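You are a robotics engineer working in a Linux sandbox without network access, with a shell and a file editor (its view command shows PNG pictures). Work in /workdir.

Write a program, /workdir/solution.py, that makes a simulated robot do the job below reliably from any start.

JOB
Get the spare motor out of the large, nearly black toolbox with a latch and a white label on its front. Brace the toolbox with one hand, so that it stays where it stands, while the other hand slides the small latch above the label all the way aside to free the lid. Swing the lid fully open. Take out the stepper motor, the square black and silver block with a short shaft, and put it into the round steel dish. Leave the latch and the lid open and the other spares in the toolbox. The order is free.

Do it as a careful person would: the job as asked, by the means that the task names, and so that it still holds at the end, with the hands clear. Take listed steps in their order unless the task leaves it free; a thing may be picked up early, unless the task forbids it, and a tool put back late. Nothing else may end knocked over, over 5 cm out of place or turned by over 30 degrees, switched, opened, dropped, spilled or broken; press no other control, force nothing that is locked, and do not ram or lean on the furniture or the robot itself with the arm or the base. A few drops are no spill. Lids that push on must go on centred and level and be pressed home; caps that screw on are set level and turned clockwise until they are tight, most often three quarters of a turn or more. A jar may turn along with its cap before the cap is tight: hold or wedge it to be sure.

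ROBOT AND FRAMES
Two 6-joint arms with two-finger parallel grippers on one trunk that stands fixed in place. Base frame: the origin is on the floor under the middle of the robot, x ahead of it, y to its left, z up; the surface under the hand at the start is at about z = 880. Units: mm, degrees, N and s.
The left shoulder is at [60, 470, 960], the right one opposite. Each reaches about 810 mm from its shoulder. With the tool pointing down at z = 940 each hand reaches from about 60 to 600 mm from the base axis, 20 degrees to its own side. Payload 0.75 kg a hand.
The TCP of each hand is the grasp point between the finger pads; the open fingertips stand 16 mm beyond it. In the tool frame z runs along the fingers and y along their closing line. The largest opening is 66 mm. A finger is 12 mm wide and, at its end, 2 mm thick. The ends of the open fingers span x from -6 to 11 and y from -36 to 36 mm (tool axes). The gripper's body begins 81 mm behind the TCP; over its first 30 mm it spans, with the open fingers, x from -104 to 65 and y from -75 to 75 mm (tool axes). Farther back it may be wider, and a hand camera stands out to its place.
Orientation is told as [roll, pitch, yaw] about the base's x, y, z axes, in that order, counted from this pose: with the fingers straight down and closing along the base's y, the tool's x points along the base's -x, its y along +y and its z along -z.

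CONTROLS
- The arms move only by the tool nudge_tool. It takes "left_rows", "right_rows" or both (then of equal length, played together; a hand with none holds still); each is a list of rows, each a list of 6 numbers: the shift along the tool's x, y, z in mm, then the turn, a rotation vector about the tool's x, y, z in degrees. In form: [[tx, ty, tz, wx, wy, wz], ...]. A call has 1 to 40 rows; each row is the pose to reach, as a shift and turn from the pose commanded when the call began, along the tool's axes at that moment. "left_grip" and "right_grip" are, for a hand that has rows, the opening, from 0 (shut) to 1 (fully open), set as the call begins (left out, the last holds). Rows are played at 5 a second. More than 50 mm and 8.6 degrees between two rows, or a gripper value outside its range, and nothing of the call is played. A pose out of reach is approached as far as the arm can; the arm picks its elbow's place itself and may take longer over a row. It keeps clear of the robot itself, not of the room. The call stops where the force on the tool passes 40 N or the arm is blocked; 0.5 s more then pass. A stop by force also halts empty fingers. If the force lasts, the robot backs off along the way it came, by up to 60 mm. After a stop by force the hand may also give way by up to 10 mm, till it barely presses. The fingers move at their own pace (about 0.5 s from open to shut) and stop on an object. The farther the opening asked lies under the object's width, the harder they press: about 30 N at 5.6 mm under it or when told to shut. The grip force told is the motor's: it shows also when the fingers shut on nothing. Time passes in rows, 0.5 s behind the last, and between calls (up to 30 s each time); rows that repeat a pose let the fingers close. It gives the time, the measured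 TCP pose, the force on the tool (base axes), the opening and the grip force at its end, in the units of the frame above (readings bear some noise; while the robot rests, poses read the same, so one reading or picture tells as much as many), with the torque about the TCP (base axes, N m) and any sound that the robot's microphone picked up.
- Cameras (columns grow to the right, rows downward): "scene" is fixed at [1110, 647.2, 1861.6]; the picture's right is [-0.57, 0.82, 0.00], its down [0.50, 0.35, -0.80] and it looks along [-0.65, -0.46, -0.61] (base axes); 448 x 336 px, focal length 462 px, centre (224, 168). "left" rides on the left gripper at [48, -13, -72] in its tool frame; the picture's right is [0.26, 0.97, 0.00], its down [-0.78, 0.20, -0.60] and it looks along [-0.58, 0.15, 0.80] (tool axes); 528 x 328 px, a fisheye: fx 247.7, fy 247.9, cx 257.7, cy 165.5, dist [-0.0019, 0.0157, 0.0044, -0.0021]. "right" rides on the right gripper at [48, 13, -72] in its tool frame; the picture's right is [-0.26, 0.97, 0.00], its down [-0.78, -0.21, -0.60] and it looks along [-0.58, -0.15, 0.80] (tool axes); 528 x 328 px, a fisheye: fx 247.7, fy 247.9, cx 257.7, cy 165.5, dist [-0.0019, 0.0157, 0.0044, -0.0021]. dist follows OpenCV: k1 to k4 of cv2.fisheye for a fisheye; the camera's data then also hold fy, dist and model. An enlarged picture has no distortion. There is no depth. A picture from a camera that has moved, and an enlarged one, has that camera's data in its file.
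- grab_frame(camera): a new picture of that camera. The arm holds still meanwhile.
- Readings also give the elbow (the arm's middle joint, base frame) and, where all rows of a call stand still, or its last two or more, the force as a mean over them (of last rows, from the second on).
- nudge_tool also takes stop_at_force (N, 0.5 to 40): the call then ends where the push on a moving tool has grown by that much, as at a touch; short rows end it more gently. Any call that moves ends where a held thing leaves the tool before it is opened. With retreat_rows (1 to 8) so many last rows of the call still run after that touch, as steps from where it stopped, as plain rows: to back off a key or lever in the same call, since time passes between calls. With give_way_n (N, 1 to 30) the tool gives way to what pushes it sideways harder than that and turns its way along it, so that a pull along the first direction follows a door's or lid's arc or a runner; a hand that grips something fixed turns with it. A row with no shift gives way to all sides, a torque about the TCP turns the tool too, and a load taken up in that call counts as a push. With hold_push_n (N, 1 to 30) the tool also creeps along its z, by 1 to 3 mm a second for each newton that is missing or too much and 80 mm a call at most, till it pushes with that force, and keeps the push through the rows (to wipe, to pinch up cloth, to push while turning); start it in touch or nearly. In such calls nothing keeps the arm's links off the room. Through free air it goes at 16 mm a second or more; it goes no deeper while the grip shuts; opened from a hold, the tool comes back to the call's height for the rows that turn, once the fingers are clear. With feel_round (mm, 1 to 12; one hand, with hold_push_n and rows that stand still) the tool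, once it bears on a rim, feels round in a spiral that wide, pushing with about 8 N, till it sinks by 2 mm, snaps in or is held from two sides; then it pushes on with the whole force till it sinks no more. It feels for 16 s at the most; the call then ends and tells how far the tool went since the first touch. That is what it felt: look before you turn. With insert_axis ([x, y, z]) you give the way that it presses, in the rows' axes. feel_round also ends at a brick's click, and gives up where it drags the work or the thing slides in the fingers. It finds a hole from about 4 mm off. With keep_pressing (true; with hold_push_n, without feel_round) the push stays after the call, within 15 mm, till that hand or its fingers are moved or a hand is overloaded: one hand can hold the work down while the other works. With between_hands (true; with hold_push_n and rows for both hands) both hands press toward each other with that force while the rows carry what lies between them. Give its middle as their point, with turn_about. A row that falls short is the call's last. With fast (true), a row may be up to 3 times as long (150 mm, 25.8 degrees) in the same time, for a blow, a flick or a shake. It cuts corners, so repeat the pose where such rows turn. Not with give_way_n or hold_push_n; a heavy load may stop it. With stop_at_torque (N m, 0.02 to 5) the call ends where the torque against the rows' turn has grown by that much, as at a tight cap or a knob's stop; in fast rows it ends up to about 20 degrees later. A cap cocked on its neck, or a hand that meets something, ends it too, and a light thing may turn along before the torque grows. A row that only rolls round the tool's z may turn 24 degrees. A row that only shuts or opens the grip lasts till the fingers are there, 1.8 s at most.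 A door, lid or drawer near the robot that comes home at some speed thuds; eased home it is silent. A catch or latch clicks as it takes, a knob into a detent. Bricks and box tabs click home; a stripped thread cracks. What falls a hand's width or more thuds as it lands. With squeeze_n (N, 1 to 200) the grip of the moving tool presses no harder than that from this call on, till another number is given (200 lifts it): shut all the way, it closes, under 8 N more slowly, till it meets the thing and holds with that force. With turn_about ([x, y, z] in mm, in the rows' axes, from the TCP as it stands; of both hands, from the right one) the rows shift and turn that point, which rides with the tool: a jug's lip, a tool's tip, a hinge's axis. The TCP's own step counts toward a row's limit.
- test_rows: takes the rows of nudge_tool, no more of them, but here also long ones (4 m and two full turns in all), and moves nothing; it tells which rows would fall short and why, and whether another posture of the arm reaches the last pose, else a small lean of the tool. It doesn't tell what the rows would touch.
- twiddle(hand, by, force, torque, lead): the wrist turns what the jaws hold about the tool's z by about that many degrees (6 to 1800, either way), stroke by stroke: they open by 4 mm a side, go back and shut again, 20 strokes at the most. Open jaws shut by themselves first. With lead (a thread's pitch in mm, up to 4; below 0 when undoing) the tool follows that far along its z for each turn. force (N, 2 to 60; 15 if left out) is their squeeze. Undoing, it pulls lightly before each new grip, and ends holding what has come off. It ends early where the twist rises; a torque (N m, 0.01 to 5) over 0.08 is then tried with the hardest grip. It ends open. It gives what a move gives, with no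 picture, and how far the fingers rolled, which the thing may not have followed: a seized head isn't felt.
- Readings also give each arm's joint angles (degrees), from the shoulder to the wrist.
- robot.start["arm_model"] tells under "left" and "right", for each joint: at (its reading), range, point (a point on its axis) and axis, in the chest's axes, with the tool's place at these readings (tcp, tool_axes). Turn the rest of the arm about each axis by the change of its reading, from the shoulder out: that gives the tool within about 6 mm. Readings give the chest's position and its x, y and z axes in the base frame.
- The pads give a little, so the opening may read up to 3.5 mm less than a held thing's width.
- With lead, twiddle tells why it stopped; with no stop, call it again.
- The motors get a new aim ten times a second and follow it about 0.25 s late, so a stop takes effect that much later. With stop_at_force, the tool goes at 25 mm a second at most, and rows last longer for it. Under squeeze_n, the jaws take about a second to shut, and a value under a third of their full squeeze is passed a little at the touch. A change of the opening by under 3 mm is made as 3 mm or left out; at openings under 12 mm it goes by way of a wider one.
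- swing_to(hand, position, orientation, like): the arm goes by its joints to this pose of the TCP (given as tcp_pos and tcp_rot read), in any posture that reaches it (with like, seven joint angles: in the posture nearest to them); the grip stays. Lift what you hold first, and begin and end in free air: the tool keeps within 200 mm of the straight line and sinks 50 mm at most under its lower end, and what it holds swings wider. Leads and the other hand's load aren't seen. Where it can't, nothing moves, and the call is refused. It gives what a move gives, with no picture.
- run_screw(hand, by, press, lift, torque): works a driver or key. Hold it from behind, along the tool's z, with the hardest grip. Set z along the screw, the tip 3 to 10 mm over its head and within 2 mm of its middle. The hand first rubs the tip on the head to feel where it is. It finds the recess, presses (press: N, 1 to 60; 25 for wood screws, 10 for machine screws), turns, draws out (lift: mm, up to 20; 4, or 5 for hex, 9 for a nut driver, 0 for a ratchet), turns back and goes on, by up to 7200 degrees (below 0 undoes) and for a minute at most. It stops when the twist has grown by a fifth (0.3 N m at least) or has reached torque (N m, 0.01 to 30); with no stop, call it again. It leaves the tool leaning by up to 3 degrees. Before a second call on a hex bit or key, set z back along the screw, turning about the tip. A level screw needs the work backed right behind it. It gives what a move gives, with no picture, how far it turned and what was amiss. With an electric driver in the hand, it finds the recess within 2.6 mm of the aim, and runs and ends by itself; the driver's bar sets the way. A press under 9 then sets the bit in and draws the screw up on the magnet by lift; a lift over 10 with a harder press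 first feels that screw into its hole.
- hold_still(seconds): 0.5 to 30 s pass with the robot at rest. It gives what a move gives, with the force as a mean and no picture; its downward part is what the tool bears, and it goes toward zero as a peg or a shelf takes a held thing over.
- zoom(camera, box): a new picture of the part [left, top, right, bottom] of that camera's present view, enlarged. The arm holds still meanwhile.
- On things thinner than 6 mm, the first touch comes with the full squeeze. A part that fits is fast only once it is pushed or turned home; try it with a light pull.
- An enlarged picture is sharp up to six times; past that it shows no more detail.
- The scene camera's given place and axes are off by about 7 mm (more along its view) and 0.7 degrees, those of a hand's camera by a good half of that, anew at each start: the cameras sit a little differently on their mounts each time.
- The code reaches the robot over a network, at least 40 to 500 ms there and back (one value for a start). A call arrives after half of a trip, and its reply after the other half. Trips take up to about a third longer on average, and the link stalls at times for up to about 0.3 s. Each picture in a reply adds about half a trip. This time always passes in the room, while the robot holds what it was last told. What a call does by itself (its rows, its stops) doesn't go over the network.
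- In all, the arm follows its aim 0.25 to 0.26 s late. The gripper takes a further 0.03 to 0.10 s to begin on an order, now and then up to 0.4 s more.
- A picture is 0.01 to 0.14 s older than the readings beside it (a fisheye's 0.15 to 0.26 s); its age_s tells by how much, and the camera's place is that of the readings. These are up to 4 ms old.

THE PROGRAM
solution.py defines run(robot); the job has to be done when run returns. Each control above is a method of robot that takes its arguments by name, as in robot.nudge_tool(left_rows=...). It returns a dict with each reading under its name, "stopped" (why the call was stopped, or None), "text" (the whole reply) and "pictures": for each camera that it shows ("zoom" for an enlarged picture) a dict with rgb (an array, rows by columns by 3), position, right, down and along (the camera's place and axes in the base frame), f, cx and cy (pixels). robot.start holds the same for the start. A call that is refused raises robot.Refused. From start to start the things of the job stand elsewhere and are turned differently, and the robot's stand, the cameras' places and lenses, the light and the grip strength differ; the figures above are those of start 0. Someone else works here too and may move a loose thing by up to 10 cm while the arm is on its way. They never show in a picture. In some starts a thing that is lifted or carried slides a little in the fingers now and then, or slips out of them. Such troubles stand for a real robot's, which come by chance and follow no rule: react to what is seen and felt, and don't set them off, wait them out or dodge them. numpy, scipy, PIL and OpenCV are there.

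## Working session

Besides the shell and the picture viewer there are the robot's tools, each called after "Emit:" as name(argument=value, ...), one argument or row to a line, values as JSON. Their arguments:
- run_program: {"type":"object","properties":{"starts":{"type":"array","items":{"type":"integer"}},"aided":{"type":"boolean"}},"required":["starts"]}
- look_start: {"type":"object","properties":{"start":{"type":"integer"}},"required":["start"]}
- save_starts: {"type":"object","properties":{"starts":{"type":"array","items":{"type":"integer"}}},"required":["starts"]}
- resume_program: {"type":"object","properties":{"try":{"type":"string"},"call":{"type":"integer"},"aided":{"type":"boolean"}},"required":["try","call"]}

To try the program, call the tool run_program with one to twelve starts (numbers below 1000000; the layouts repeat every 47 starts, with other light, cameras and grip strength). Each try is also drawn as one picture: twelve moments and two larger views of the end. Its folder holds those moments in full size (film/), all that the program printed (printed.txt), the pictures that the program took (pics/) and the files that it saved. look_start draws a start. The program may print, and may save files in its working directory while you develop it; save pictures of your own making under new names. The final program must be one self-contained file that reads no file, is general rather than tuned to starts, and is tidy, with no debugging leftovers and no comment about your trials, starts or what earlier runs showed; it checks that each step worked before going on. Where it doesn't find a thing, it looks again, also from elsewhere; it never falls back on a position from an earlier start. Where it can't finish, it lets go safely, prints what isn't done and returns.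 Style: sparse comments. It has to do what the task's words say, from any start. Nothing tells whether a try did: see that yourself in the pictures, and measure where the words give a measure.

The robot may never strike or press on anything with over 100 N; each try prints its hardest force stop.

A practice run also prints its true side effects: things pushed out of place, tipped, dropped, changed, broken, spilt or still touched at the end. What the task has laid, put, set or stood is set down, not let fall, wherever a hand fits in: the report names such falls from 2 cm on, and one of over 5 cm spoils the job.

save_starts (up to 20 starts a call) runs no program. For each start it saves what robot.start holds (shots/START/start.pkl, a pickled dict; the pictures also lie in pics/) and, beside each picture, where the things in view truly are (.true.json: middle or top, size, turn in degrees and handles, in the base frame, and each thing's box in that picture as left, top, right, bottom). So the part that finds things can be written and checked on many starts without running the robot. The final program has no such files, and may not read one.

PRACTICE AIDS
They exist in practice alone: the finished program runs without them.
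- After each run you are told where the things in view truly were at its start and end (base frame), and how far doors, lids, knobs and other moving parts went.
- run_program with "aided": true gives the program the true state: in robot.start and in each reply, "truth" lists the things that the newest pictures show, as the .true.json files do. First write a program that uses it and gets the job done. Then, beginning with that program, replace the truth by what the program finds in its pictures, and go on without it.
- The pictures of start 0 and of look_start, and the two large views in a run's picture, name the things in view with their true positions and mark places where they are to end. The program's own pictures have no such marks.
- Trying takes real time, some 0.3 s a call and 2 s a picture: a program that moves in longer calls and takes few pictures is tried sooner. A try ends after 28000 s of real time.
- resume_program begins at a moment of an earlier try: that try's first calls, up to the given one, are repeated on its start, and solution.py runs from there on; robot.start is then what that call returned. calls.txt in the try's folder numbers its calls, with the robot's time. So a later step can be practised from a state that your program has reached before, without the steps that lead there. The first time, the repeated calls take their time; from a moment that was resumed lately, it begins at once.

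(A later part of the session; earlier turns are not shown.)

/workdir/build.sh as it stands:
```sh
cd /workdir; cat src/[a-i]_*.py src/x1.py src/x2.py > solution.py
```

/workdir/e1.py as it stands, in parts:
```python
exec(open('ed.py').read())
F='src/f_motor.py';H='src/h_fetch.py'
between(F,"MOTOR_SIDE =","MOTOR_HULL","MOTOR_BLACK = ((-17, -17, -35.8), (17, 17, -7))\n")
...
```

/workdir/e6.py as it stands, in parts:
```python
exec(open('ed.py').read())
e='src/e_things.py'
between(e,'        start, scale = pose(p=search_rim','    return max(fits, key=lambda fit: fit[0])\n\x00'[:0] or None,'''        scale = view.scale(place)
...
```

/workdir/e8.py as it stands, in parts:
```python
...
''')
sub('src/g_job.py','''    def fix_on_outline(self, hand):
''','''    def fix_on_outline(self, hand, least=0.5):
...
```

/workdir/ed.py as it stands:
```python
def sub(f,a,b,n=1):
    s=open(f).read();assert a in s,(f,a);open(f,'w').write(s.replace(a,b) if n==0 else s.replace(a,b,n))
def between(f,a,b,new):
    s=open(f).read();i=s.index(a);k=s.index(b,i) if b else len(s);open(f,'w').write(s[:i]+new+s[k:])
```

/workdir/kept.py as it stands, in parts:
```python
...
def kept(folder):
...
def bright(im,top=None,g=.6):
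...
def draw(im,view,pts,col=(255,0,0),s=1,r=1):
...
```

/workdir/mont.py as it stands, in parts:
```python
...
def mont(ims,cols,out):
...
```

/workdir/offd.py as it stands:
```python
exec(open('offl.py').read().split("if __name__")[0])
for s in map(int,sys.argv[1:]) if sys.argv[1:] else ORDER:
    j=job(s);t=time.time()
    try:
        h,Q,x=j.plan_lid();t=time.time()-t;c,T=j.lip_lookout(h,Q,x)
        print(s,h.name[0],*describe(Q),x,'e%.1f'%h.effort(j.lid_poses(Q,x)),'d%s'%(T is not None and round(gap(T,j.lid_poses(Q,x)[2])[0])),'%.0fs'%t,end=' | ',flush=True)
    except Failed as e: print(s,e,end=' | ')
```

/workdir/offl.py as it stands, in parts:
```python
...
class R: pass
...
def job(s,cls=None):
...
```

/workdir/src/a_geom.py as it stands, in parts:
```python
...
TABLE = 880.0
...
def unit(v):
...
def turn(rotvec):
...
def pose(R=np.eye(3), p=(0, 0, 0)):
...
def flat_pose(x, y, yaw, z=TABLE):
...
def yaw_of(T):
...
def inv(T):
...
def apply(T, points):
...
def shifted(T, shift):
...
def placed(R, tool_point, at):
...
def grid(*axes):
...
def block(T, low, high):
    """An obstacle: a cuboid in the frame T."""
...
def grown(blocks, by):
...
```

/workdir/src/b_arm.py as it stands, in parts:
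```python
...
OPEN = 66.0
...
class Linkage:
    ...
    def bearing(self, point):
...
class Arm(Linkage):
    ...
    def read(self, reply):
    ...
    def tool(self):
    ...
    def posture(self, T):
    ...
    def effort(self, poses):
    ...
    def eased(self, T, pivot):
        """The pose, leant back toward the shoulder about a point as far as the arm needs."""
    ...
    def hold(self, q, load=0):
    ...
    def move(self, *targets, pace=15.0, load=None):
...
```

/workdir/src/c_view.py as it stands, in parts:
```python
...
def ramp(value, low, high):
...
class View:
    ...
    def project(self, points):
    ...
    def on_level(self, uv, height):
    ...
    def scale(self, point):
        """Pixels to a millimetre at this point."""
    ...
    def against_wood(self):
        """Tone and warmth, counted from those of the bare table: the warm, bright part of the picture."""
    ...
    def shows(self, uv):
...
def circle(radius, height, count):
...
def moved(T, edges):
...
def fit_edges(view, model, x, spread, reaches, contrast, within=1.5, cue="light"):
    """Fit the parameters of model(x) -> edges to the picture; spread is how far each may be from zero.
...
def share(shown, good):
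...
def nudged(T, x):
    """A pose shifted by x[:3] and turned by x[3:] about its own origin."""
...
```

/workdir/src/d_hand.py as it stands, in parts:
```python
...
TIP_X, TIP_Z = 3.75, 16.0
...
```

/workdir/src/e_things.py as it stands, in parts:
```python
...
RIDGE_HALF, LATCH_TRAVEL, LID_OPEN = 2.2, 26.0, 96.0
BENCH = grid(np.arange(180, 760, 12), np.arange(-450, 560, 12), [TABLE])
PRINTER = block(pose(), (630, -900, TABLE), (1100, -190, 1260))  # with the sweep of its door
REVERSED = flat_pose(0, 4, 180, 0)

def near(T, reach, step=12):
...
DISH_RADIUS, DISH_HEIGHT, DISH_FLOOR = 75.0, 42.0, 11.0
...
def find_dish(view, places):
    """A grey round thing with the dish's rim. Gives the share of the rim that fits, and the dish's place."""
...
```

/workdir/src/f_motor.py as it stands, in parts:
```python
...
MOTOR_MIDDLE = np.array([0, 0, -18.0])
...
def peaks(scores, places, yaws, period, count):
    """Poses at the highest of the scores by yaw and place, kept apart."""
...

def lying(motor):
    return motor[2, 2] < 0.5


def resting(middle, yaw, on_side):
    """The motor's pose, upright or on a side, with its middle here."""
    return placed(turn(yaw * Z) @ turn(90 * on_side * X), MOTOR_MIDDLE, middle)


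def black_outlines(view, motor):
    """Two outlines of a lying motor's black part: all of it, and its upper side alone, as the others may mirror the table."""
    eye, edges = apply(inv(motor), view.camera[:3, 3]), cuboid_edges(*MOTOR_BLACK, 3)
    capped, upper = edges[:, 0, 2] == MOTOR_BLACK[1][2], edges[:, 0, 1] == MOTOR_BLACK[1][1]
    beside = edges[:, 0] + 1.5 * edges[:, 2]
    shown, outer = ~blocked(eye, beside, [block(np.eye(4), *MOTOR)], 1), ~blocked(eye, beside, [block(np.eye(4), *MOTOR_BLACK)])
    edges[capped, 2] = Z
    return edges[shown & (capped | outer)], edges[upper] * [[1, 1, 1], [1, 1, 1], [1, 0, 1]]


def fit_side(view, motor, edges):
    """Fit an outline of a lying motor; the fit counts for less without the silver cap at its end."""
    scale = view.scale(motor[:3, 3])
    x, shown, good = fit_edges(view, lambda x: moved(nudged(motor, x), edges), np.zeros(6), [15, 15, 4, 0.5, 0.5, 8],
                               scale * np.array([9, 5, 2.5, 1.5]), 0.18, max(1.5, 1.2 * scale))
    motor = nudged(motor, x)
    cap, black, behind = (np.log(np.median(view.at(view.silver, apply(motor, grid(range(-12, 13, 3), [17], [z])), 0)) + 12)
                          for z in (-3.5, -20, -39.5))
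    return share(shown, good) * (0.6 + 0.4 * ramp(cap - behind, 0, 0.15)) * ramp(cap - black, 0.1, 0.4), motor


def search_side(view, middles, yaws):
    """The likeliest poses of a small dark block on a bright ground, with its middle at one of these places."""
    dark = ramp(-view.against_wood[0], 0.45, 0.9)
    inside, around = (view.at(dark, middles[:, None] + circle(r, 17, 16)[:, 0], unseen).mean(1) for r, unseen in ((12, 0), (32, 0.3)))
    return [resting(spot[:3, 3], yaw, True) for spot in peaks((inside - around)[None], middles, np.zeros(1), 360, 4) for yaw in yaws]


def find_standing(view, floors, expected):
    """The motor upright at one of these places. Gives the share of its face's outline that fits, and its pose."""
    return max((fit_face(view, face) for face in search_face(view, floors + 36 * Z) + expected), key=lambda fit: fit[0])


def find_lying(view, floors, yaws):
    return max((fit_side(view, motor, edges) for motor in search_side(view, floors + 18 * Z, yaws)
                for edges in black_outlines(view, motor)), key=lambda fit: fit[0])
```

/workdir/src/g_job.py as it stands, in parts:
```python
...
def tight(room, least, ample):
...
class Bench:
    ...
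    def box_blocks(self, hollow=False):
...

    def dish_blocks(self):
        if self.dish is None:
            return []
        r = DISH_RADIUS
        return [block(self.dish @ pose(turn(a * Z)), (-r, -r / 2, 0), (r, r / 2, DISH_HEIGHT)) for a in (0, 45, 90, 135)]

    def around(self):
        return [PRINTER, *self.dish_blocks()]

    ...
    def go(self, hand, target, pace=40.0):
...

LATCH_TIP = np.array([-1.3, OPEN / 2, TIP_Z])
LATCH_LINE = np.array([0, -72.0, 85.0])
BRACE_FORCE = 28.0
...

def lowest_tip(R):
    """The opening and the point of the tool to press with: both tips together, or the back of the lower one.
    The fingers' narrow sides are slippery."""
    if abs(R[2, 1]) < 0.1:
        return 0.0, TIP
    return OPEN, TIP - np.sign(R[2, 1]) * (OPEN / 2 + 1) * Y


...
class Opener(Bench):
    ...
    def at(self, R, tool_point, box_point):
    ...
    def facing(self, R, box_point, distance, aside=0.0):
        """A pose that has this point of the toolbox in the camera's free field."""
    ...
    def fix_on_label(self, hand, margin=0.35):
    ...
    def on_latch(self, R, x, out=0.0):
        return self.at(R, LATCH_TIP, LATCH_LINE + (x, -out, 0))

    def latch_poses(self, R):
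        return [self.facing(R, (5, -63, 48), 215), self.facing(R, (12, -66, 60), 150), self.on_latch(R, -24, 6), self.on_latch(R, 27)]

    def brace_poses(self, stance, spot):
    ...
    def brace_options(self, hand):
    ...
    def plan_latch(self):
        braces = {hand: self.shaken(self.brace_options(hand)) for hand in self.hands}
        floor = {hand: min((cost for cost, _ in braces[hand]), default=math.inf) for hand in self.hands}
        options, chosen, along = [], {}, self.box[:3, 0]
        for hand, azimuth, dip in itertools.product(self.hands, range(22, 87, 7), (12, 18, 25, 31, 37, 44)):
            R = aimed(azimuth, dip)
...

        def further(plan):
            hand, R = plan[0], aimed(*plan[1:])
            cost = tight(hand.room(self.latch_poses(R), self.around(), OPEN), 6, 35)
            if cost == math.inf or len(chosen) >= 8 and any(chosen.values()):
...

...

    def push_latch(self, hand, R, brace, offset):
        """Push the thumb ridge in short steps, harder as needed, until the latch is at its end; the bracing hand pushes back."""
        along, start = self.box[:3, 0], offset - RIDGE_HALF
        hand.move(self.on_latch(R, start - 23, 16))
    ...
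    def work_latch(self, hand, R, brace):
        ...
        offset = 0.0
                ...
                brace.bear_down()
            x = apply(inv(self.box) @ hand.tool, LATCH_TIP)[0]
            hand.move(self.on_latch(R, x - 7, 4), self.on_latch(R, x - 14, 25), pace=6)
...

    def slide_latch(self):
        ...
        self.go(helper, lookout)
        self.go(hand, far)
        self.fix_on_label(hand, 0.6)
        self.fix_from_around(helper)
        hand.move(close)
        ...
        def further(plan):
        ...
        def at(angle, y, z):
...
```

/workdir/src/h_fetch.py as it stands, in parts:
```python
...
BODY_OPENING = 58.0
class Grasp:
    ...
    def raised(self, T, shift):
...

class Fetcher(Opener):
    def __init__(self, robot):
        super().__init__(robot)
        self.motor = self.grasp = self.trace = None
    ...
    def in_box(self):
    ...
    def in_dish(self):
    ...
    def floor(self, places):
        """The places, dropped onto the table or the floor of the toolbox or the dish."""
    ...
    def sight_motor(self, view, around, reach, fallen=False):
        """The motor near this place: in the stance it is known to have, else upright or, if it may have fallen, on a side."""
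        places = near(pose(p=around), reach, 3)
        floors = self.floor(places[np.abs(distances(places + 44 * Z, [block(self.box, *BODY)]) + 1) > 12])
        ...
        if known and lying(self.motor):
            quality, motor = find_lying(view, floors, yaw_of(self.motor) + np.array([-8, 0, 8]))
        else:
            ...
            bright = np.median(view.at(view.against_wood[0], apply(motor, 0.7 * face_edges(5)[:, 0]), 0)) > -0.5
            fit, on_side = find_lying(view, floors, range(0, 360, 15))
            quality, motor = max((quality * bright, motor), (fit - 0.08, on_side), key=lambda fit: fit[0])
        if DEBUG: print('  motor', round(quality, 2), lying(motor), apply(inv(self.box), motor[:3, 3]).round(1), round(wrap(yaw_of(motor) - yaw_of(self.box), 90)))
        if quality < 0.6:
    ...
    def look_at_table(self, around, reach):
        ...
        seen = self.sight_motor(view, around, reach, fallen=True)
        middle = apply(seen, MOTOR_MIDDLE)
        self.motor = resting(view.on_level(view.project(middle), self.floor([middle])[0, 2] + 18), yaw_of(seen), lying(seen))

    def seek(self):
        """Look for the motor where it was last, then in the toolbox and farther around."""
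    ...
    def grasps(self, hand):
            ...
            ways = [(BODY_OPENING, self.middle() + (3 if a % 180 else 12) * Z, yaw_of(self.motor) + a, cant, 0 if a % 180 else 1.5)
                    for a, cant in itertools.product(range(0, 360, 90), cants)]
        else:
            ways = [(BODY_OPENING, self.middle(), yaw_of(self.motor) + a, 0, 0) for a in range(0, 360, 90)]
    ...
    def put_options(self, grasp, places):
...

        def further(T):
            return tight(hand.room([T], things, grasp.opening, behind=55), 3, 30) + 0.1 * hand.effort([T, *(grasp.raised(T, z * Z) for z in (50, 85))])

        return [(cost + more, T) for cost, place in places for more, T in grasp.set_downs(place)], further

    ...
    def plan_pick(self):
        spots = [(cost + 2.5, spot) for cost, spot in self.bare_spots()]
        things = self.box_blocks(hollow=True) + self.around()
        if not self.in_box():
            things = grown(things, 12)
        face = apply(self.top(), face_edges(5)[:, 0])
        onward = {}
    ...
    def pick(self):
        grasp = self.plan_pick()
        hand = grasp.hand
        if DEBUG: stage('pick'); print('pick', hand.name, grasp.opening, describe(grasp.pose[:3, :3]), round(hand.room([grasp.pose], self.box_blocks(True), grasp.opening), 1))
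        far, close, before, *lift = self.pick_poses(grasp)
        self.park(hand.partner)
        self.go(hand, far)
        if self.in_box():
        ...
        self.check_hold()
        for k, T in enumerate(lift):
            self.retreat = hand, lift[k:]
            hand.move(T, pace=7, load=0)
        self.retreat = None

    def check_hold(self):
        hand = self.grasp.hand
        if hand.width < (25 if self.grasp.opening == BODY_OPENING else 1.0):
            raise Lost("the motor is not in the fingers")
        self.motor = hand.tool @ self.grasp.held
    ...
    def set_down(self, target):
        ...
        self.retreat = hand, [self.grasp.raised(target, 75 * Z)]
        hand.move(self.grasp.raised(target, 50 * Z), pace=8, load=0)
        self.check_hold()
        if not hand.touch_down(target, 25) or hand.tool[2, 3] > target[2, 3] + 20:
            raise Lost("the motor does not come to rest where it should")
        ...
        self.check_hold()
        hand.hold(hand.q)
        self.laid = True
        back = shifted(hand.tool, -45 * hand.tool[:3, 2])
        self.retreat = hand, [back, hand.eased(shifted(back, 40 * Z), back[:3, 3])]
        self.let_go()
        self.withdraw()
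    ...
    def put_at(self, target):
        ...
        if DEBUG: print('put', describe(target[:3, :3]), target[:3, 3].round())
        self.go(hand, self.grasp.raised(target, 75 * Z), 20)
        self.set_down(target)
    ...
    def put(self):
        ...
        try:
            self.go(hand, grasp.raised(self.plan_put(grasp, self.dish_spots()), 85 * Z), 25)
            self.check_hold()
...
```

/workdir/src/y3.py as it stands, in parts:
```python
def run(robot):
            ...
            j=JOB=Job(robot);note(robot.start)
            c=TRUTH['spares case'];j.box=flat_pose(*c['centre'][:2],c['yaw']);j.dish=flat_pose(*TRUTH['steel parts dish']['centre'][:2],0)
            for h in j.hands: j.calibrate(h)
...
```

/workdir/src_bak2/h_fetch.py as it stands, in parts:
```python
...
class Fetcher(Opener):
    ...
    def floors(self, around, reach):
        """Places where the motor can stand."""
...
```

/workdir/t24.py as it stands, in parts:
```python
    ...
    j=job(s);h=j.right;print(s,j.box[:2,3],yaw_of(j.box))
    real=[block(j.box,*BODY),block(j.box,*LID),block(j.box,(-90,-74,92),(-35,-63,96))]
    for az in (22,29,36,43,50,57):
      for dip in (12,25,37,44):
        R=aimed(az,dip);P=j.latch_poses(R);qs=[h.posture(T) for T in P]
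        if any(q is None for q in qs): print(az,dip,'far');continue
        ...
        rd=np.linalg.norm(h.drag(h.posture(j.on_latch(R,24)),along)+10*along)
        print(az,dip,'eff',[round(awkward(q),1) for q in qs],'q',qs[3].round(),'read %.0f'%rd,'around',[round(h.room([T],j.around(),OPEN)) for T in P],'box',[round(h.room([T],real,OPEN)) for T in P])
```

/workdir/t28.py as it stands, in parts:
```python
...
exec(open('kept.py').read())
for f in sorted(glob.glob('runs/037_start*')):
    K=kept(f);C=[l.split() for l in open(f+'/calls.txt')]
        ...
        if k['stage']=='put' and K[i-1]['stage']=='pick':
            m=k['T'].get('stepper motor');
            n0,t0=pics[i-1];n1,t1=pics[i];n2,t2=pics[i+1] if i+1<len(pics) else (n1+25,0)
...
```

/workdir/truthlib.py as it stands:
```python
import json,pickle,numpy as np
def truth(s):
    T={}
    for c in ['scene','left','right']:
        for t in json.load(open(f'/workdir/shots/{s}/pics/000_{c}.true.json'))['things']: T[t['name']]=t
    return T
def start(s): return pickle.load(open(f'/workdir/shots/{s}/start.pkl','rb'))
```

```bash
cd /workdir; cat > e9.py <<'E'
exec(open('ed.py').read())
between('src/f_motor.py','def lying(motor)','def black_outlines','''def lying(motor):
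    return motor[2, 2] < 0.8


def leaning(motor):
    return 0.3 < motor[2, 2] < 0.8


def resting(middle, yaw, tilt):
    """The motor's pose, tipped so far from upright, with its middle here."""
    return placed(turn(yaw * Z) @ turn(tilt * X), MOTOR_MIDDLE, middle)


''')
between('src/f_motor.py','def search_side','def find_standing','''def dark_patches(view, middles):
    """For each place, how well a small dark block there stands out from a bright ground."""
    dark = ramp(-view.against_wood[0], 0.45, 0.9)
    inside, around = (view.at(dark, middles[:, None] + circle(r, 17, 16)[:, 0], unseen).mean(1) for r, unseen in ((12, 0), (32, 0.3)))
    return inside - around


''')
between('src/f_motor.py','def find_lying',None,'''def find_lying(view, floors, yaws):
    middles = floors + 18 * Z
    motors = [resting(spot[:3, 3], yaw, 90) for spot in peaks(dark_patches(view, middles)[None], middles, np.zeros(1), 360, 4) for yaw in yaws]
    return max((fit_side(view, motor, edges) for motor in motors for edges in black_outlines(view, motor)), key=lambda fit: fit[0])


def find_leaning(view, dish):
    """The motor against the dish's wall, known only as a dark patch. Its shaft is taken to point outward."""
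    middles = near(dish, 54, 2) + (DISH_FLOOR + 8) * Z
    scores = dark_patches(view, middles)
    middle = middles[scores >= scores.max() - 0.15].mean(0) + 16 * Z
    out = middle - dish[:3, 3]
    return scores.max(), resting(middle, math.degrees(math.atan2(out[1], out[0])) + 90, 60)
''')
sub('src/h_fetch.py','''yaw_of(seen), lying(seen))''','''yaw_of(seen), 90 * lying(seen))''')
E
python3 e9.py; sh build.sh; cat > t32.py <<'E'
import sys
exec(open('kept.py').read())
ims=[]
for f in sorted(glob.glob('runs/037_start*')):
    K=kept(f);n=0;put=0
    for i,k in enumerate(K):
        put|=k['stage']=='put'
        m=k['T'].get('stepper motor');d=k['T'].get('steel parts dish')
        if k['dish'] is None or k['hand']=='scene' or not d: continue
        v=k['view']
        if k['stage'] not in('seek','survey') or not v.shows(v.project(apply(k['dish'],circle(70,42,8)[:,0]))).all() or v.scale(k['dish'][:3,3])<0.9: continue
        q,D=find_dish(v,near(k['dish'],40,6))
        if q<.5: continue
        s,M=find_leaning(v,flat_pose(*D[:2,3],0));mid=apply(M,MOTOR_MIDDLE)
        inside=m and np.hypot(*np.subtract(m['centre'],d['centre'])[:2])<70
        if n<3 or (inside and n<8):
            n+=1;print(f[-3:],i,'%.2f'%s,(mid-D[:3,3])[:2].round(),np.subtract(m['centre'],d['centre'])[:2] if inside else '',end=' | ')
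    print()
E
python3 t32.py
```

```text
118 44 0.60 [22. 28.] [2. 3.] | 118 45 0.59 [20. 26.] [2. 3.] | 
119 19 0.38 [31. -6.]  | 119 21 0.38 [28. -4.]  | 
124 21 0.53 [ 2. 13.]  | 124 22 0.21 [ 13. -41.]  | 124 29 0.45 [ 46. -25.] [9. 0.] | 124 30 0.36 [ 39. -10.] [9. 0.] | 
125 21 0.41 [ 6. 31.]  | 125 35 0.45 [12. 29.]  | 125 41 0.90 [ 49. -22.] [-3. -5.] | 125 42 0.87 [ 49. -22.] [-3. -5.] | 
126 21 0.45 [-11.  47.]  | 126 32 0.36 [ 5. 24.] [ 1. 11.] | 126 33 0.40 [12. 23.] [ 1. 11.] | 
127 26 0.20 [-28.  28.]  | 127 34 0.50 [ 6. -6.] [-5.  0.] | 127 35 0.52 [ 5. -5.] [-5.  0.] | 
128 21 0.23 [ 5. 17.]  | 128 31 0.55 [-17. -12.] [-2.  3.] | 128 32 0.56 [-15. -14.] [-2.  3.] | 
129 14 0.36 [23. 23.]  | 129 21 0.35 [15. 27.]  | 129 28 0.38 [ 3. 14.]  | 129 51 0.37 [12. 21.] [4. 0.] | 129 52 0.42 [23. 28.] [4. 0.] | 
130 23 0.42 [-1. 31.]  | 130 37 0.43 [-3. 31.]  | 130 43 0.41 [31. 20.] [13.  9.] | 
131 40 0.74 [-35.  10.] [-46.  23.] | 131 59 0.93 [-29.  10.] [-46.  23.] | 131 60 0.88 [-30.   8.] [-46.  23.] | 131 71 0.92 [-29.  10.] [-46.  23.] | 131 72 0.94 [-28.  11.] [-46.  23.] | 131 73 0.94 [-27.  13.] [-46.  23.] | 131 79 0.93 [-28.  11.] [-46.  23.] | 131 93 0.92 [-28.   8.] [-46.  23.] | 
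132 20 0.26 [-36.  29.]  | 132 32 0.26 [-39.  26.]  | 132 39 0.27 [-44.  19.]  | 
133 15 0.59 [-24.  22.]  | 133 23 0.60 [-26.  22.]  | 133 55 0.60 [-17.  19.]  | 133 63 0.40 [44. -4.] [ 3. -4.] | 133 64 0.38 [ 31. -12.] [ 3. -4.] | 
```

```bash
cd /workdir; cat > t33.py <<'E'
import sys,time
exec(open('kept.py').read())
def fit_any(view, motor, edges):
    scale = view.scale(motor[:3, 3]);mid=pose(p=MOTOR_MIDDLE);start=motor@mid;e=moved(inv(mid),edges)
    x, shown, good = fit_edges(view, lambda x: moved(nudged(start, x), e), np.zeros(6), [15, 15, 4, 12, 12, 12],
                               scale * np.array([9, 5, 2.5, 1.5]), 0.18, max(1.5, 1.2 * scale))
    motor = nudged(start, x)@inv(mid)
    return share(shown, good), motor
ims=[]
for a in sys.argv[1:]:
    f,i=a.split(':');k=kept('runs/037_start'+f)[int(i)];v=k['view']
    q,D=find_dish(v,near(k['dish'],40,6));D=flat_pose(*D[:2,3],0)
    s,M=find_leaning(v,D);mid=apply(M,MOTOR_MIDDLE);t=time.time()
    out=unit((mid-D[:3,3])*(1,1,0))
    C=[resting(mid+o*out,y,tl) for o in (0,10) for y in range(0,360,20) for tl in (30,60,90,120)]
    fits=sorted((fit_any(v,m,black_outlines(v,m)[0]) for m in C),key=lambda f:-f[0])
    m=k['T'].get('stepper motor');d=k['T']['steel parts dish']
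    print(a,[(round(q,2),(apply(M,MOTOR_MIDDLE)-D[:3,3]).round().astype(int).tolist(),M[:3,2].round(1).tolist()) for q,M in fits[:2]],m and np.subtract(m['centre'],d['centre']),round(time.time()-t,1))
    M=fits[0][1];u=v.project(mid);r=int(60*v.scale(mid));s=300/(2*r)
    im=cv2.resize(bright(v.rgb,g=.7),None,fx=s,fy=s,interpolation=cv2.INTER_CUBIC);draw(im,v,moved(M,black_outlines(v,M)[0])[:,0],s=s);draw(im,v,apply(M,grid([0],[0],range(0,23,3))),(0,255,0),s=s)
    ims.append(cv2.getRectSubPix(im,(300,300),tuple(map(float,u*s))))
mont(ims,4,'v/a.png')
E
python3 t33.py 131:34 131:35 131:40 131:60 131:73 125:42 133:23 118:45
```

```text
131:34 [(np.float64(0.82), [-40, 12, 37], [-0.8, 0.5, 0.3]), (np.float64(0.8), [-40, 12, 37], [-0.8, 0.5, 0.3])] [-46.  23.  18.] 1.1
131:35 [(np.float64(0.73), [-41, 11, 38], [-0.8, 0.5, 0.3]), (np.float64(0.72), [-41, 11, 38], [-0.8, 0.5, 0.3])] [-46.  23.  18.] 1.0
131:40 [(np.float64(0.67), [-36, 20, 32], [-0.4, -0.9, 0.1]), (np.float64(0.66), [-31, 14, 36], [0.8, -0.4, -0.3])] [-46.  23.  18.] 1.0
131:60 [(np.float64(0.92), [-39, 11, 40], [-0.8, 0.5, 0.4]), (np.float64(0.91), [-39, 11, 40], [-0.8, 0.5, 0.4])] [-46.  23.  18.] 1.0
131:73 [(np.float64(0.91), [-37, 18, 33], [-0.8, 0.4, 0.3]), (np.float64(0.9), [-37, 17, 35], [-0.8, 0.4, 0.3])] [-46.  23.  18.] 1.0
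125:42 [(np.float64(0.65), [60, -22, 35], [-0.6, 0.1, 0.8]), (np.float64(0.54), [40, -16, 37], [-0.0, -0.8, -0.6])] [-3. -5. 22.] 1.0
133:23 [(np.float64(0.58), [-26, 45, 37], [-0.2, 0.6, 0.8]), (np.float64(0.55), [-32, 30, 35], [0.3, -0.7, -0.7])] None 0.9
118:45 [(np.float64(0.39), [31, 38, 37], [-0.5, -0.6, -0.6]), (np.float64(0.38), [13, 25, 35], [-0.7, -0.5, -0.6])] [ 2.  3. 22.] 1.0
```

View /workdir/v/a.png

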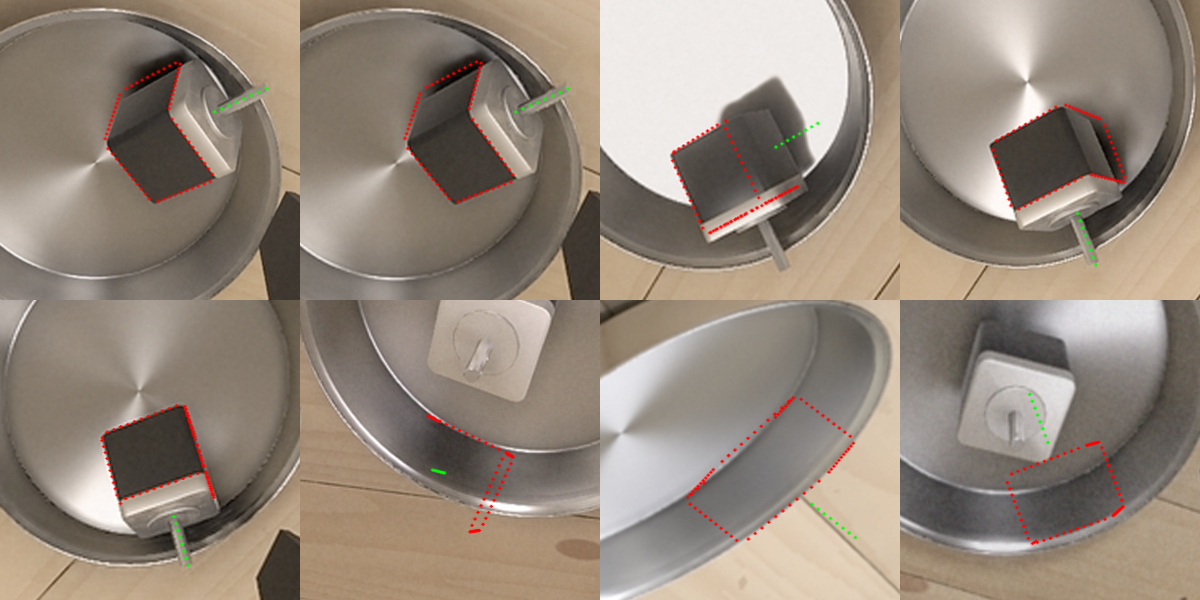

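```bash
cd /workdir; cat > e10.py <<'E'
exec(open('ed.py').read())
between('src/f_motor.py','def lying(motor)','def resting','''def tilt_of(motor):
    return math.degrees(math.acos(np.clip(motor[2, 2], -1, 1)))


def lying(motor):
    return tilt_of(motor) > 15


def leaning(motor):
    return lying(motor) and abs(tilt_of(motor) - 90) > 6


''')
between('src/f_motor.py','def fit_side','    cap, black','''def fit_side(view, motor, edges):
    """Fit an outline of a lying motor; the fit counts for less without the silver cap at its end."""
    middle, scale, slack = pose(p=MOTOR_MIDDLE), view.scale(motor[:3, 3]), 12 if leaning(motor) else 0.5
    start, edges = motor @ middle, moved(inv(middle), edges)
    x, shown, good = fit_edges(view, lambda x: moved(nudged(start, x), edges), np.zeros(6), [15, 15, 4, slack, slack, 8],
                               scale * np.array([9, 5, 2.5, 1.5]), 0.18, max(1.5, 1.2 * scale))
    motor = nudged(start, x) @ inv(middle)
''')
between('src/f_motor.py','def dark_patches','def find_standing','''def dark_patches(view, middles):
    """The places where a small dark block best stands out from a bright ground."""
    dark = ramp(-view.against_wood[0], 0.45, 0.9)
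    inside, around = (view.at(dark, middles[:, None] + circle(r, 17, 16)[:, 0], unseen).mean(1) for r, unseen in ((12, 0), (32, 0.3)))
    return [spot[:3, 3] for spot in peaks((inside - around)[None], middles, np.zeros(1), 360, 4)]


def middle_height(tilt):
    return 18 * (abs(math.cos(math.radians(tilt))) + math.sin(math.radians(tilt)))


''')
between('src/f_motor.py','def find_lying',None,'''def find_lying(view, floors, yaws, tilt):
    motors = [resting(middle, yaw, tilt) for middle in dark_patches(view, floors + middle_height(tilt) * Z) for yaw in yaws]
    return max((fit_side(view, motor, edges) for motor in motors for edges in black_outlines(view, motor)), key=lambda fit: fit[0])
''')
f='src/h_fetch.py'
sub(f,'''np.array([-8, 0, 8]))''','''np.array([-8, 0, 8]), tilt_of(self.motor))''')
between(f,'''            fit, on_side = find_lying''','''        if DEBUG: print('  motor''','''            dished = floors[floors[:, 2] == TABLE + DISH_FLOOR]
            fits = [(quality * bright, motor)]
            for spots, tilt, doubt in ((floors, 90, 0.08), (dished, 65, 0.14), (dished, 35, 0.16)):
                if len(spots):
                    fit, on_side = find_lying(view, spots, range(0, 360, 15), tilt)
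                    fits.append((fit - doubt, on_side))
            quality, motor = max(fits, key=lambda fit: fit[0])
''')
sub(f,"round(quality, 2), lying(motor),","round(quality, 2), round(tilt_of(motor)),")
between(f,'''        middle = apply(seen, MOTOR_MIDDLE)
''','''    def seek''','''        middle, tilt = apply(seen, MOTOR_MIDDLE), tilt_of(seen) * lying(seen)
        self.motor = resting(view.on_level(view.project(middle), self.floor([middle])[0, 2] + middle_height(tilt)), yaw_of(seen), tilt)

''')
sub(f,'''else upright or, if it may have fallen, on a side."""''','''else upright or, if it may have fallen,
        on a side or against the dish's wall."""''')
sub(f,'''itertools.product(range(0, 360, 90), cants)]
        else''','''itertools.product((90, 270) if leaning(self.motor) else range(0, 360, 90), cants)]
        else''')
sub(f,'''        things = self.box_blocks(hollow=True) + self.around()
        if not self.in_box():
            things = grown(things, 12)
''','''        things = (grown(self.box_blocks(hollow=True), 12 * (not self.in_box())) + [PRINTER]
                  + grown(self.dish_blocks(hollow=True), 12 * (not self.in_dish())))
''')
sub(f,'''        for k, T in enumerate(lift):
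            self.retreat = hand, lift[k:]
            hand.move(T, pace=7, load=0)
        self.retreat = None
''','''        self.retreat = hand, lift
        hand.move(lift[0], pace=7, load=0)
        self.retreat = hand, lift[-1:]
        hand.move(*lift[1:], pace=12, load=0)
        self.retreat = None
''')
sub(f,'''        hand.move(self.grasp.raised(target, 50 * Z), pace=8, load=0)
        self.check_hold()
''','''        hand.move(self.grasp.raised(target, 50 * Z), shifted(target, 28 * Z), pace=12, load=0)
        self.check_hold()
        self.laid = True
''')
sub(f,'''        hand.hold(hand.q)
        self.laid = True
''','''        hand.hold(hand.q)
''')
sub(f,"self.go(hand, self.grasp.raised(target, 75 * Z), 20)","self.go(hand, self.grasp.raised(target, 75 * Z))")
sub(f,"85 * Z), 25)","85 * Z))")
sub(f,'''        grasp = self.plan_pick()
''','''        try:
            grasp = self.plan_pick()
        except NoWay:
            self.laid = self.in_dish()
            raise
''')
sub(f,'''        if hand.width < (25 if self.grasp.opening == BODY_OPENING else 1.0):
''','''        if not (hand.width > 25 if self.grasp.opening == BODY_OPENING else 1 < hand.width < 10):
''')
sub(f,'''            return tight(hand.room([T], things, grasp.opening, behind=55), 3, 30) + 0.1''','''            room = min(hand.room([T], things, grasp.opening, behind=55), 12 + hand.room(grasp.way_back(T), things, grasp.opening, behind=55))
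            return tight(room, 3, 30) + 0.1''')
sub(f,'''        def further(T):
            room =''','''        def further(T):
            if any(hand.posture(back) is None for back in grasp.way_back(T)):
                return math.inf
            room =''')
sub(f,'''        back = shifted(hand.tool, -45 * hand.tool[:3, 2])
        self.retreat = hand, [back, hand.eased(shifted(back, 40 * Z), back[:3, 3])]
''','''        self.retreat = hand, self.grasp.way_back(hand.tool)
''')
sub(f,'''

class Fetcher''','''
    def way_back(self, T):
        back = shifted(T, -45 * T[:3, 2])
        return [back, self.hand.eased(shifted(back, 40 * Z), back[:3, 3])]


class Fetcher''')
between('src/g_job.py','    def dish_blocks','    def around','''    def dish_blocks(self, hollow=False):
        if self.dish is None:
            return []
        r = DISH_RADIUS
        if hollow:
            return [block(self.dish @ pose(turn(a * Z)), (r - 8, -20, 0), (r, 20, DISH_HEIGHT)) for a in range(0, 360, 30)]
        return [block(self.dish @ pose(turn(a * Z)), (-r, -r / 2, 0), (r, r / 2, DISH_HEIGHT)) for a in (0, 45, 90, 135)]

''')
E
python3 e10.py; sh build.sh; cat offm.py; cat > t34.py <<'E'
import sys,time
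__name__='x'
exec(open('offl.py').read());exec(open('kept.py').read())
j=job(0,Job)
for a in sys.argv[1:]:
    f,ii=a.split(':');K=kept('runs/'+(f if '_' in f else '037_start'+f))
    for i in map(int,ii.split(',')):
        k=K[i];v=k['view'];j.box,j.dish,j.motor=k['box'],k['dish'],None;t=time.time();m=k['T'].get('stepper motor');d=k['T'].get('steel parts dish')
        DEBUG=True
        try: M=j.sight_motor(v,np.array(m['centre']) if m else j.dish[:3,3],110,True);print(f,i,(apply(M,MOTOR_MIDDLE)-j.dish[:3,3]).round(),m and d and np.subtract(m['centre'],d['centre']),round(time.time()-t,1))
        except Lost: print(f,i,'lost')
E
python3 t34.py 131:35,40,48,60,73 125:42 118:45 124:30 126:33 127:35 128:32 129:52 130:43 133:64,23
```

```text
exec(open('offl.py').read().split("if __name__")[0])
class V:
    woody=None
    def at(s,w,p,u): return np.ones(p.shape[:-1])
for s in map(int,sys.argv[1:]) if sys.argv[1:] else ORDER:
    j=job(s,Fetcher);j.lid=96;j.motor=j.box@flat_pose(-84,-21,6,39);t=time.time();j.views=[V()]
    try:
        g=j.plan_pick();h=g.hand;P=j.pick_poses(g);t=time.time()-t
        hid=blocked((P[1]@h.camera)[:3,3],apply(j.motor,face_edges(5)[:,0]),j.box_blocks(True),1).mean()
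        try: T=j.plan_put(g,j.dish_spots());o='D'
        except Failed: T=j.plan_put(g,j.bare_spots());o='T%d,%d'%tuple(T[:2,3])
        print(s,h.name[0],int(g.opening),g.dip,g.roll,'c%d'%round(math.degrees(math.asin(g.pose[2,1]))),'e%.1f r%.0f h%.1f'%(h.effort(P+[g.pose]),h.room([g.pose],j.box_blocks(True),g.opening),hid),o,describe(T[:3,:3])[1]-g.dip,'%.0fs'%t,end=' | ',flush=True)
    except Failed as e: print(s,e,end=' | ')
  motor 0.77 72 [-379.   225.6   41.5] 19
131 35 [-39.  12.  36.] [-46.  23.  18.] 4.3
  motor 0.55 90 [-336.7  197.    33.2] 22
131 40 lost
  motor 0.79 72 [-379.1  224.9   41.4] 19
131 48 [-39.  11.  36.] [-46.  23.  18.] 4.1
  motor 0.71 90 [-334.3  247.9   24.9] 19
131 60 [-26.   9.  25.] [-46.  23.  18.] 4.1
  motor 0.84 70 [-379.5  227.5   39.8] 19
131 73 [-38.  16.  34.] [-46.  23.  18.] 4.1
  motor 0.71 0 [-303.1  133.6   50.9] 16
125 42 [-7. -2. 33.] [-3. -5. 22.] 4.3
  motor 0.98 1 [-368.2 -355.3   52.6] -38
118 45 [ 1.  1. 35.] [ 2.  3. 22.] 4.3
  motor 0.98 0 [-229.3   52.6   58.5] 35
124 30 [ 6.  3. 41.] [ 9.  0. 22.] 4.5
  motor 0.98 0 [-279.1  234.8   51.3] -15
126 33 [-2.  7. 33.] [ 1. 11. 22.] 4.6
  motor 0.89 0 [-359.    16.    51.9] 33
127 35 [-9. -0. 34.] [-5.  0. 22.] 4.6
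  motor 0.89 1 [-325.8 -253.1   63.1] 13
128 32 [-12.  -3.  45.] [-2.  3. 22.] 4.3
  motor 0.78 0 [-248.    40.1   49.9] 11
129 52 [ 3. -0. 32.] [ 4.  0. 22.] 4.3
  motor 0.95 1 [-388.2   66.6   55.9] 16
130 43 [10. 16. 38.] [13.  9. 22.] 4.6
  motor 0.95 1 [  78.6 -258.3   59.1] 1
133 64 [-2. -3. 41.] [ 3. -4. 22.] 4.6
  motor 0.54 0 [ 129.5 -182.5   46.1] 25
133 23 lost
```

```bash
cd /workdir; cat > e11.py <<'E'
exec(open('ed.py').read())
f='src/h_fetch.py'
between(f,'''            if any(hand.posture(back) is None''','''        return [(cost + more, T) for''','''            back = grasp.way_back(T)
            if any(hand.posture(step) is None for step in back):
                return math.inf
            room = min(hand.room([T], things, grasp.opening, behind=55), 12 + hand.room(back, things, grasp.opening, behind=55))
            return tight(room, 3, 30) + 0.1 * hand.effort([T, *(grasp.raised(T, z * Z) for z in (50, 85))])

''')
sub(f,'+ [PRINTER]\n','+ BACKDROP\n')
sub('src/e_things.py','''PRINTER = block(pose(), (630, -900, TABLE), (1100, -190, 1260))  # with the sweep of its door
''','''BACKDROP = [block(pose(), low, (1200, y, z)) for low, y, z in  # the printer's open door, the printer, low clutter
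            (((655, -900, TABLE), -285, 1260), ((780, -900, TABLE), 100, 1300), ((715, -900, TABLE), 700, 945))]
''')
f='src/g_job.py'
sub(f,'return [PRINTER, *self.dish_blocks()]','return BACKDROP + self.dish_blocks()')
sub(f,'''LATCH_TIP = np.array([-1.3, OPEN / 2, TIP_Z])
''','')
sub(f,'''def lowest_tip(R):''','''def latch_tip(R):
    """The opening and the point of the tool to push the latch with. Fingers that lie along the front are kept close together."""
    opening = OPEN if R[1, 1] < 0.7 else 22.0
    return opening, np.array([-1.3, opening / 2, TIP_Z])


def lowest_tip(R):''')
sub(f,'self.at(R, LATCH_TIP, LATCH_LINE','self.at(R, latch_tip(R)[1], LATCH_LINE')
sub(f,'''        return [self.facing(R, (5, -63, 48), 215), self.facing(R, (12, -66, 60), 150), self.on_latch''','''        rise = (OPEN - latch_tip(R)[0]) / 4
        return [self.facing(R, (5, -63, 48), 215), self.facing(R, (12, -66, 60 + rise), 150), self.on_latch''')
sub(f,'range(22, 87, 7), (12,','range(36, 87, 7), (12,')
sub(f,'self.around(), OPEN), 6, 35)','self.around(), latch_tip(R)[0]), 0, 35)')
sub(f,'along, start = self.box[:3, 0], offset - RIDGE_HALF','along, start, tip = self.box[:3, 0], offset - RIDGE_HALF, latch_tip(R)[1]')
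sub(f,'x = apply(inv(self.box) @ hand.tool, LATCH_TIP)[0]','x = apply(inv(self.box) @ hand.tool, latch_tip(R)[1])[0]')
sub(f,'LATCH_TIP','tip',0)
sub(f,'''        self.go(hand, far)
        self.fix_on_label(hand, 0.6)
        self.fix_from''','''        hand.opening = latch_tip(R)[0]
        self.go(hand, far)
        self.fix_on_label(hand, 0.6)
        self.fix_from''')
E
python3 e11.py; sh build.sh; sed -i 's/real=\[block/Rr=\[block/; s/\[T\],real,OPEN/[T],Rr,op/; s/j.around(),OPEN/j.around(),op/; s/R=aimed(az,dip);P=j.latch_poses(R)/RR=aimed(az,dip);op=latch_tip(RR)[0];P=j.latch_poses(RR)/; s/on_latch(R,/on_latch(RR,/; s/(22,29,36,43,50,57)/(36,43,50)/; s/round(awkward(q),1)/round(float(awkward(q)),1)/' t24.py; python3 t24.py; python3 offl.py 38 43 1 2 3 46; echo; python3 offd.py 38 43 3 46 1; echo; python3 offm.py 38 43 25 3 46 37
```

```text
38 [561.  20.] 29.999999999999996
36 12 eff [0.0, 0.0, 0.0, 0.0] q [  27.   48.   63.   97.   39. -109.] read 37 around [26, 50, 38, 38] box [26, 16, 5, -1]
36 25 eff [0.0, 0.0, 0.0, 0.0] q [ 28.  47.  55.  65.  38. -78.] read 37 around [77, 85, 62, 62] box [48, 15, 4, 5]
36 37 eff [0.0, 0.0, 0.0, 1.8] q [ 29.  52.  40.  39.  49. -52.] read 41 around [81, 93, 77, 74] box [47, 18, 3, 8]
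36 44 eff [0.0, 0.2, 0.0, inf] q [ 30.  63.  13.  27.  66. -38.] read 52 around [81, 101, 78, 76] box [49, 21, 3, 7]
43 12 eff [0.0, 0.0, 0.0, 0.1] q [  25.   52.   55.   89.   47. -102.] read 42 around [26, 50, 38, 38] box [26, 22, 6, 8]
43 25 eff [0.0, 0.0, 0.0, 0.8] q [ 26.  52.  46.  63.  48. -77.] read 42 around [55, 74, 62, 53] box [59, 21, 5, 8]
43 37 eff [0.0, 0.0, 0.0, inf] q [ 28.  60.  24.  41.  61. -54.] read 50 around [55, 83, 77, 66] box [57, 22, 4, 8]
43 44 far
50 12 eff [0.0, 0.0, 0.0, inf] q [ 22.  68.  23.  77.  58. -84.] read 77 around [26, 39, 38, 12] box [26, 15, 7, 8]
50 25 far
50 37 far
50 44 far
43 [ 569. -219.] 24.000000000000004
36 12 eff [0.0, 0.0, 0.0, 0.0] q [   1.   34.   90.   97.   58. -123.] read 31 around [26, 50, 38, -2] box [26, 16, 5, -1]
36 25 eff [0.0, 0.0, 0.0, 0.0] q [   2.   31.   85.   78.   51. -104.] read 30 around [77, 44, 37, -7] box [48, 15, 4, 5]
36 37 eff [0.0, 0.0, 0.0, 0.0] q [  5.  30.  78.  57.  51. -85.] read 30 around [71, 33, 31, -14] box [47, 18, 3, 8]
36 44 eff [0.0, 0.0, 0.0, 0.0] q [  6.  31.  73.  45.  54. -74.] read 30 around [62, 25, 26, -18] box [49, 21, 3, 7]
43 12 eff [0.0, 0.0, 0.0, 0.0] q [  -0.   38.   82.   91.   65. -118.] read 33 around [26, 34, 29, -15] box [26, 22, 6, 8]
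43 25 eff [0.0, 0.0, 0.0, 0.0] q [   1.   35.   78.   74.   59. -103.] read 31 around [60, 27, 25, -19] box [59, 21, 5, 8]
43 37 eff [0.0, 0.0, 0.0, 0.0] q [  4.  34.  72.  56.  59. -87.] read 31 around [50, 18, 20, -25] box [57, 22, 4, 8]
43 44 eff [0.0, 0.0, 0.0, 0.0] q [  5.  35.  67.  46.  62. -78.] read 31 around [42, 12, 16, -28] box [57, 25, 4, 8]
50 12 eff [0.0, 0.0, 0.0, 0.0] q [  -2.   47.   66.   84.   72. -110.] read 37 around [26, 15, -5, -49] box [26, 15, 7, 8]
50 25 eff [0.0, 0.0, 0.0, 0.0] q [ -0.  44.  61.  69.  69. -98.] read 36 around [35, 10, -8, -52] box [56, 9, 6, 8]
50 37 eff [0.0, 0.0, 0.0, 0.1] q [  2.  44.  54.  54.  71. -86.] read 35 around [28, 3, -12, -56] box [53, 7, 5, 8]
50 44 eff [0.0, 0.0, 0.0, 0.4] q [  4.  45.  49.  45.  74. -78.] read 36 around [23, -1, -14, -58] box [53, 10, 5, 8]
38 r(36 25) e0|(-69 36 -90)[ 50 -22] e1 3s ;; 43 found no way to the latch with the toolbox braced ;;  1 r(71 37) e0|(-58 36 -90)[-72 -22] e2 3s ;;  2 r(71 37) e0|(-70 36 90)[ 50 -22] e0 7s ;;  3 r(85 44) e1|(5 28 -90)[-72 -42] e1 1s ;; 46 r(71 37) e0|(-1 28 -90)[-72 -42] e0 1s ;; 
38 r 42 20 90 -60 e0.0 d36 0s | 43 r 42 14 90 -60 e0.0 d36 0s | 3 r 106 14 90 -60 e0.0 d41 0s | 46 r 82 14 -90 -48 e1.0 d100 0s | 1 r 90 20 90 -60 e0.0 d41 0s | 
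38 r 15 75 0 c6 e2.5 r1 h0.6 D -8 6s | 43 r 22 90 0 c0 e0.1 r7 h0.0 D -22 12s | 25 r 22 90 0 c0 e0.0 r7 h0.0 T282,-198 0 16s | 3 r 16 75 180 c-6 e0.7 r3 h0.0 T276,-22 0 9s | 46 r 16 70 0 c6 e2.7 r2 h0.5 D -15 5s | 37 l 22 85 0 c0 e1.4 r7 h0.4 D 0 23s | 
```

```bash
cd /workdir; python3 - <<'E'
exec(open('ed.py').read())
sub('src/e_things.py','((655, -900','((662, -900')
sub('src/g_job.py','latch_tip(R)[0]), 0, 35)','latch_tip(R)[0]), -12, 35)')
E
sh build.sh; python3 offl.py 38 43 3 18 46 26; echo
```

```text
38 r(36 25) e0|(-69 36 -90)[ 50 -22] e1 3s ;; 43 found no way to the latch with the toolbox braced ;;  3 r(85 44) e1|(5 28 -90)[-72 -42] e1 1s ;; 18 r(64 37) e0|(-9 28 -90)[-72 -42] e0 2s ;; 46 r(71 37) e0|(-1 28 -90)[-72 -42] e0 1s ;; 26 r(85 44) e1|(5 28 90)[-72 -42] e0 1s ;; 
```

```bash
cd /workdir; cat > t35.py <<'E'
import sys,time
__name__='x'
exec(open('offl.py').read())
j=job(43);h=j.left;O=sorted(j.brace_options(h),key=lambda o:o[0]);print(len(O),O[:5])
for x,y in ((-99,46),(-99,25),(-87,46),(-72,46),(-50,46),(0,46),(-107,56)):
  spot=np.array([x,y,105]);st=h.bearing(apply(j.box,spot))-yaw_of(j.box)
  for dip in (4,12,20,28):
    P=j.brace_poses((st,dip,90),spot);qs=[h.posture(T) for T in P]
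    print(x,y,dip,round(np.linalg.norm(apply(j.box,spot)-h.shoulder)),[None if q is None else q[[1,2,4]].round().astype(int).tolist() for q in qs])
E
python3 t35.py
```

```text
0 []
-99 46 4 795 [None, [46, 55, 7], [57, 40, 3], [58, 41, 5]]
-99 46 12 795 [None, [48, 46, 8], [61, 28, 14], [61, 30, 11]]
-99 46 20 795 [None, [55, 27, 29], None, None]
-99 46 28 795 [None, None, None, None]
-99 25 4 816 [None, [52, 43, 2], None, None]
-99 25 12 816 [None, [57, 29, 17], None, None]
-99 25 20 816 [None, None, None, None]
-99 25 28 816 [None, None, None, None]
-87 46 4 797 [None, [46, 54, 7], [58, 39, 3], [58, 40, 5]]
-87 46 12 797 [None, [48, 45, 9], [62, 26, 15], [62, 28, 12]]
-87 46 20 797 [None, [56, 25, 30], None, None]
-87 46 28 797 [None, None, None, None]
-72 46 4 799 [None, [47, 53, 6], [58, 38, 2], [59, 39, 4]]
-72 46 12 799 [None, [49, 44, 9], [63, 22, 16], [63, 26, 13]]
-72 46 20 799 [None, [57, 21, 31], None, None]
-72 46 28 799 [None, None, None, None]
-50 46 4 802 [None, [48, 52, 6], [60, 35, 1], [61, 36, 2]]
-50 46 12 802 [None, [50, 41, 11], None, [66, 19, 17]]
-50 46 20 802 [None, None, None, None]
-50 46 28 802 [None, None, None, None]
0 46 4 812 [None, [51, 46, 3], [66, 22, 6], [66, 25, 3]]
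0 46 12 812 [None, [54, 33, 14], None, None]
0 46 20 812 [None, None, None, None]
0 46 28 812 [None, None, None, None]
-107 56 4 785 [None, [43, 60, 10], [53, 47, 7], [54, 48, 9]]
-107 56 12 785 [None, [44, 52, 6], [55, 38, 8], [56, 40, 7]]
-107 56 20 785 [None, [49, 38, 24], None, [64, 18, 28]]
-107 56 28 785 [None, None, None, None]
```

```bash
cd /workdir; python3 - <<'E'
exec(open('ed.py').read())
sub('src/e_things.py','((662, -900','((650, -900')
sub('src/g_job.py','latch_tip(R)[0]), -12, 35)','latch_tip(R)[0]), 6, 35)')
E
sh build.sh; python3 -c "exec(open('solution.py').read())"
```

```text
(no output)
```

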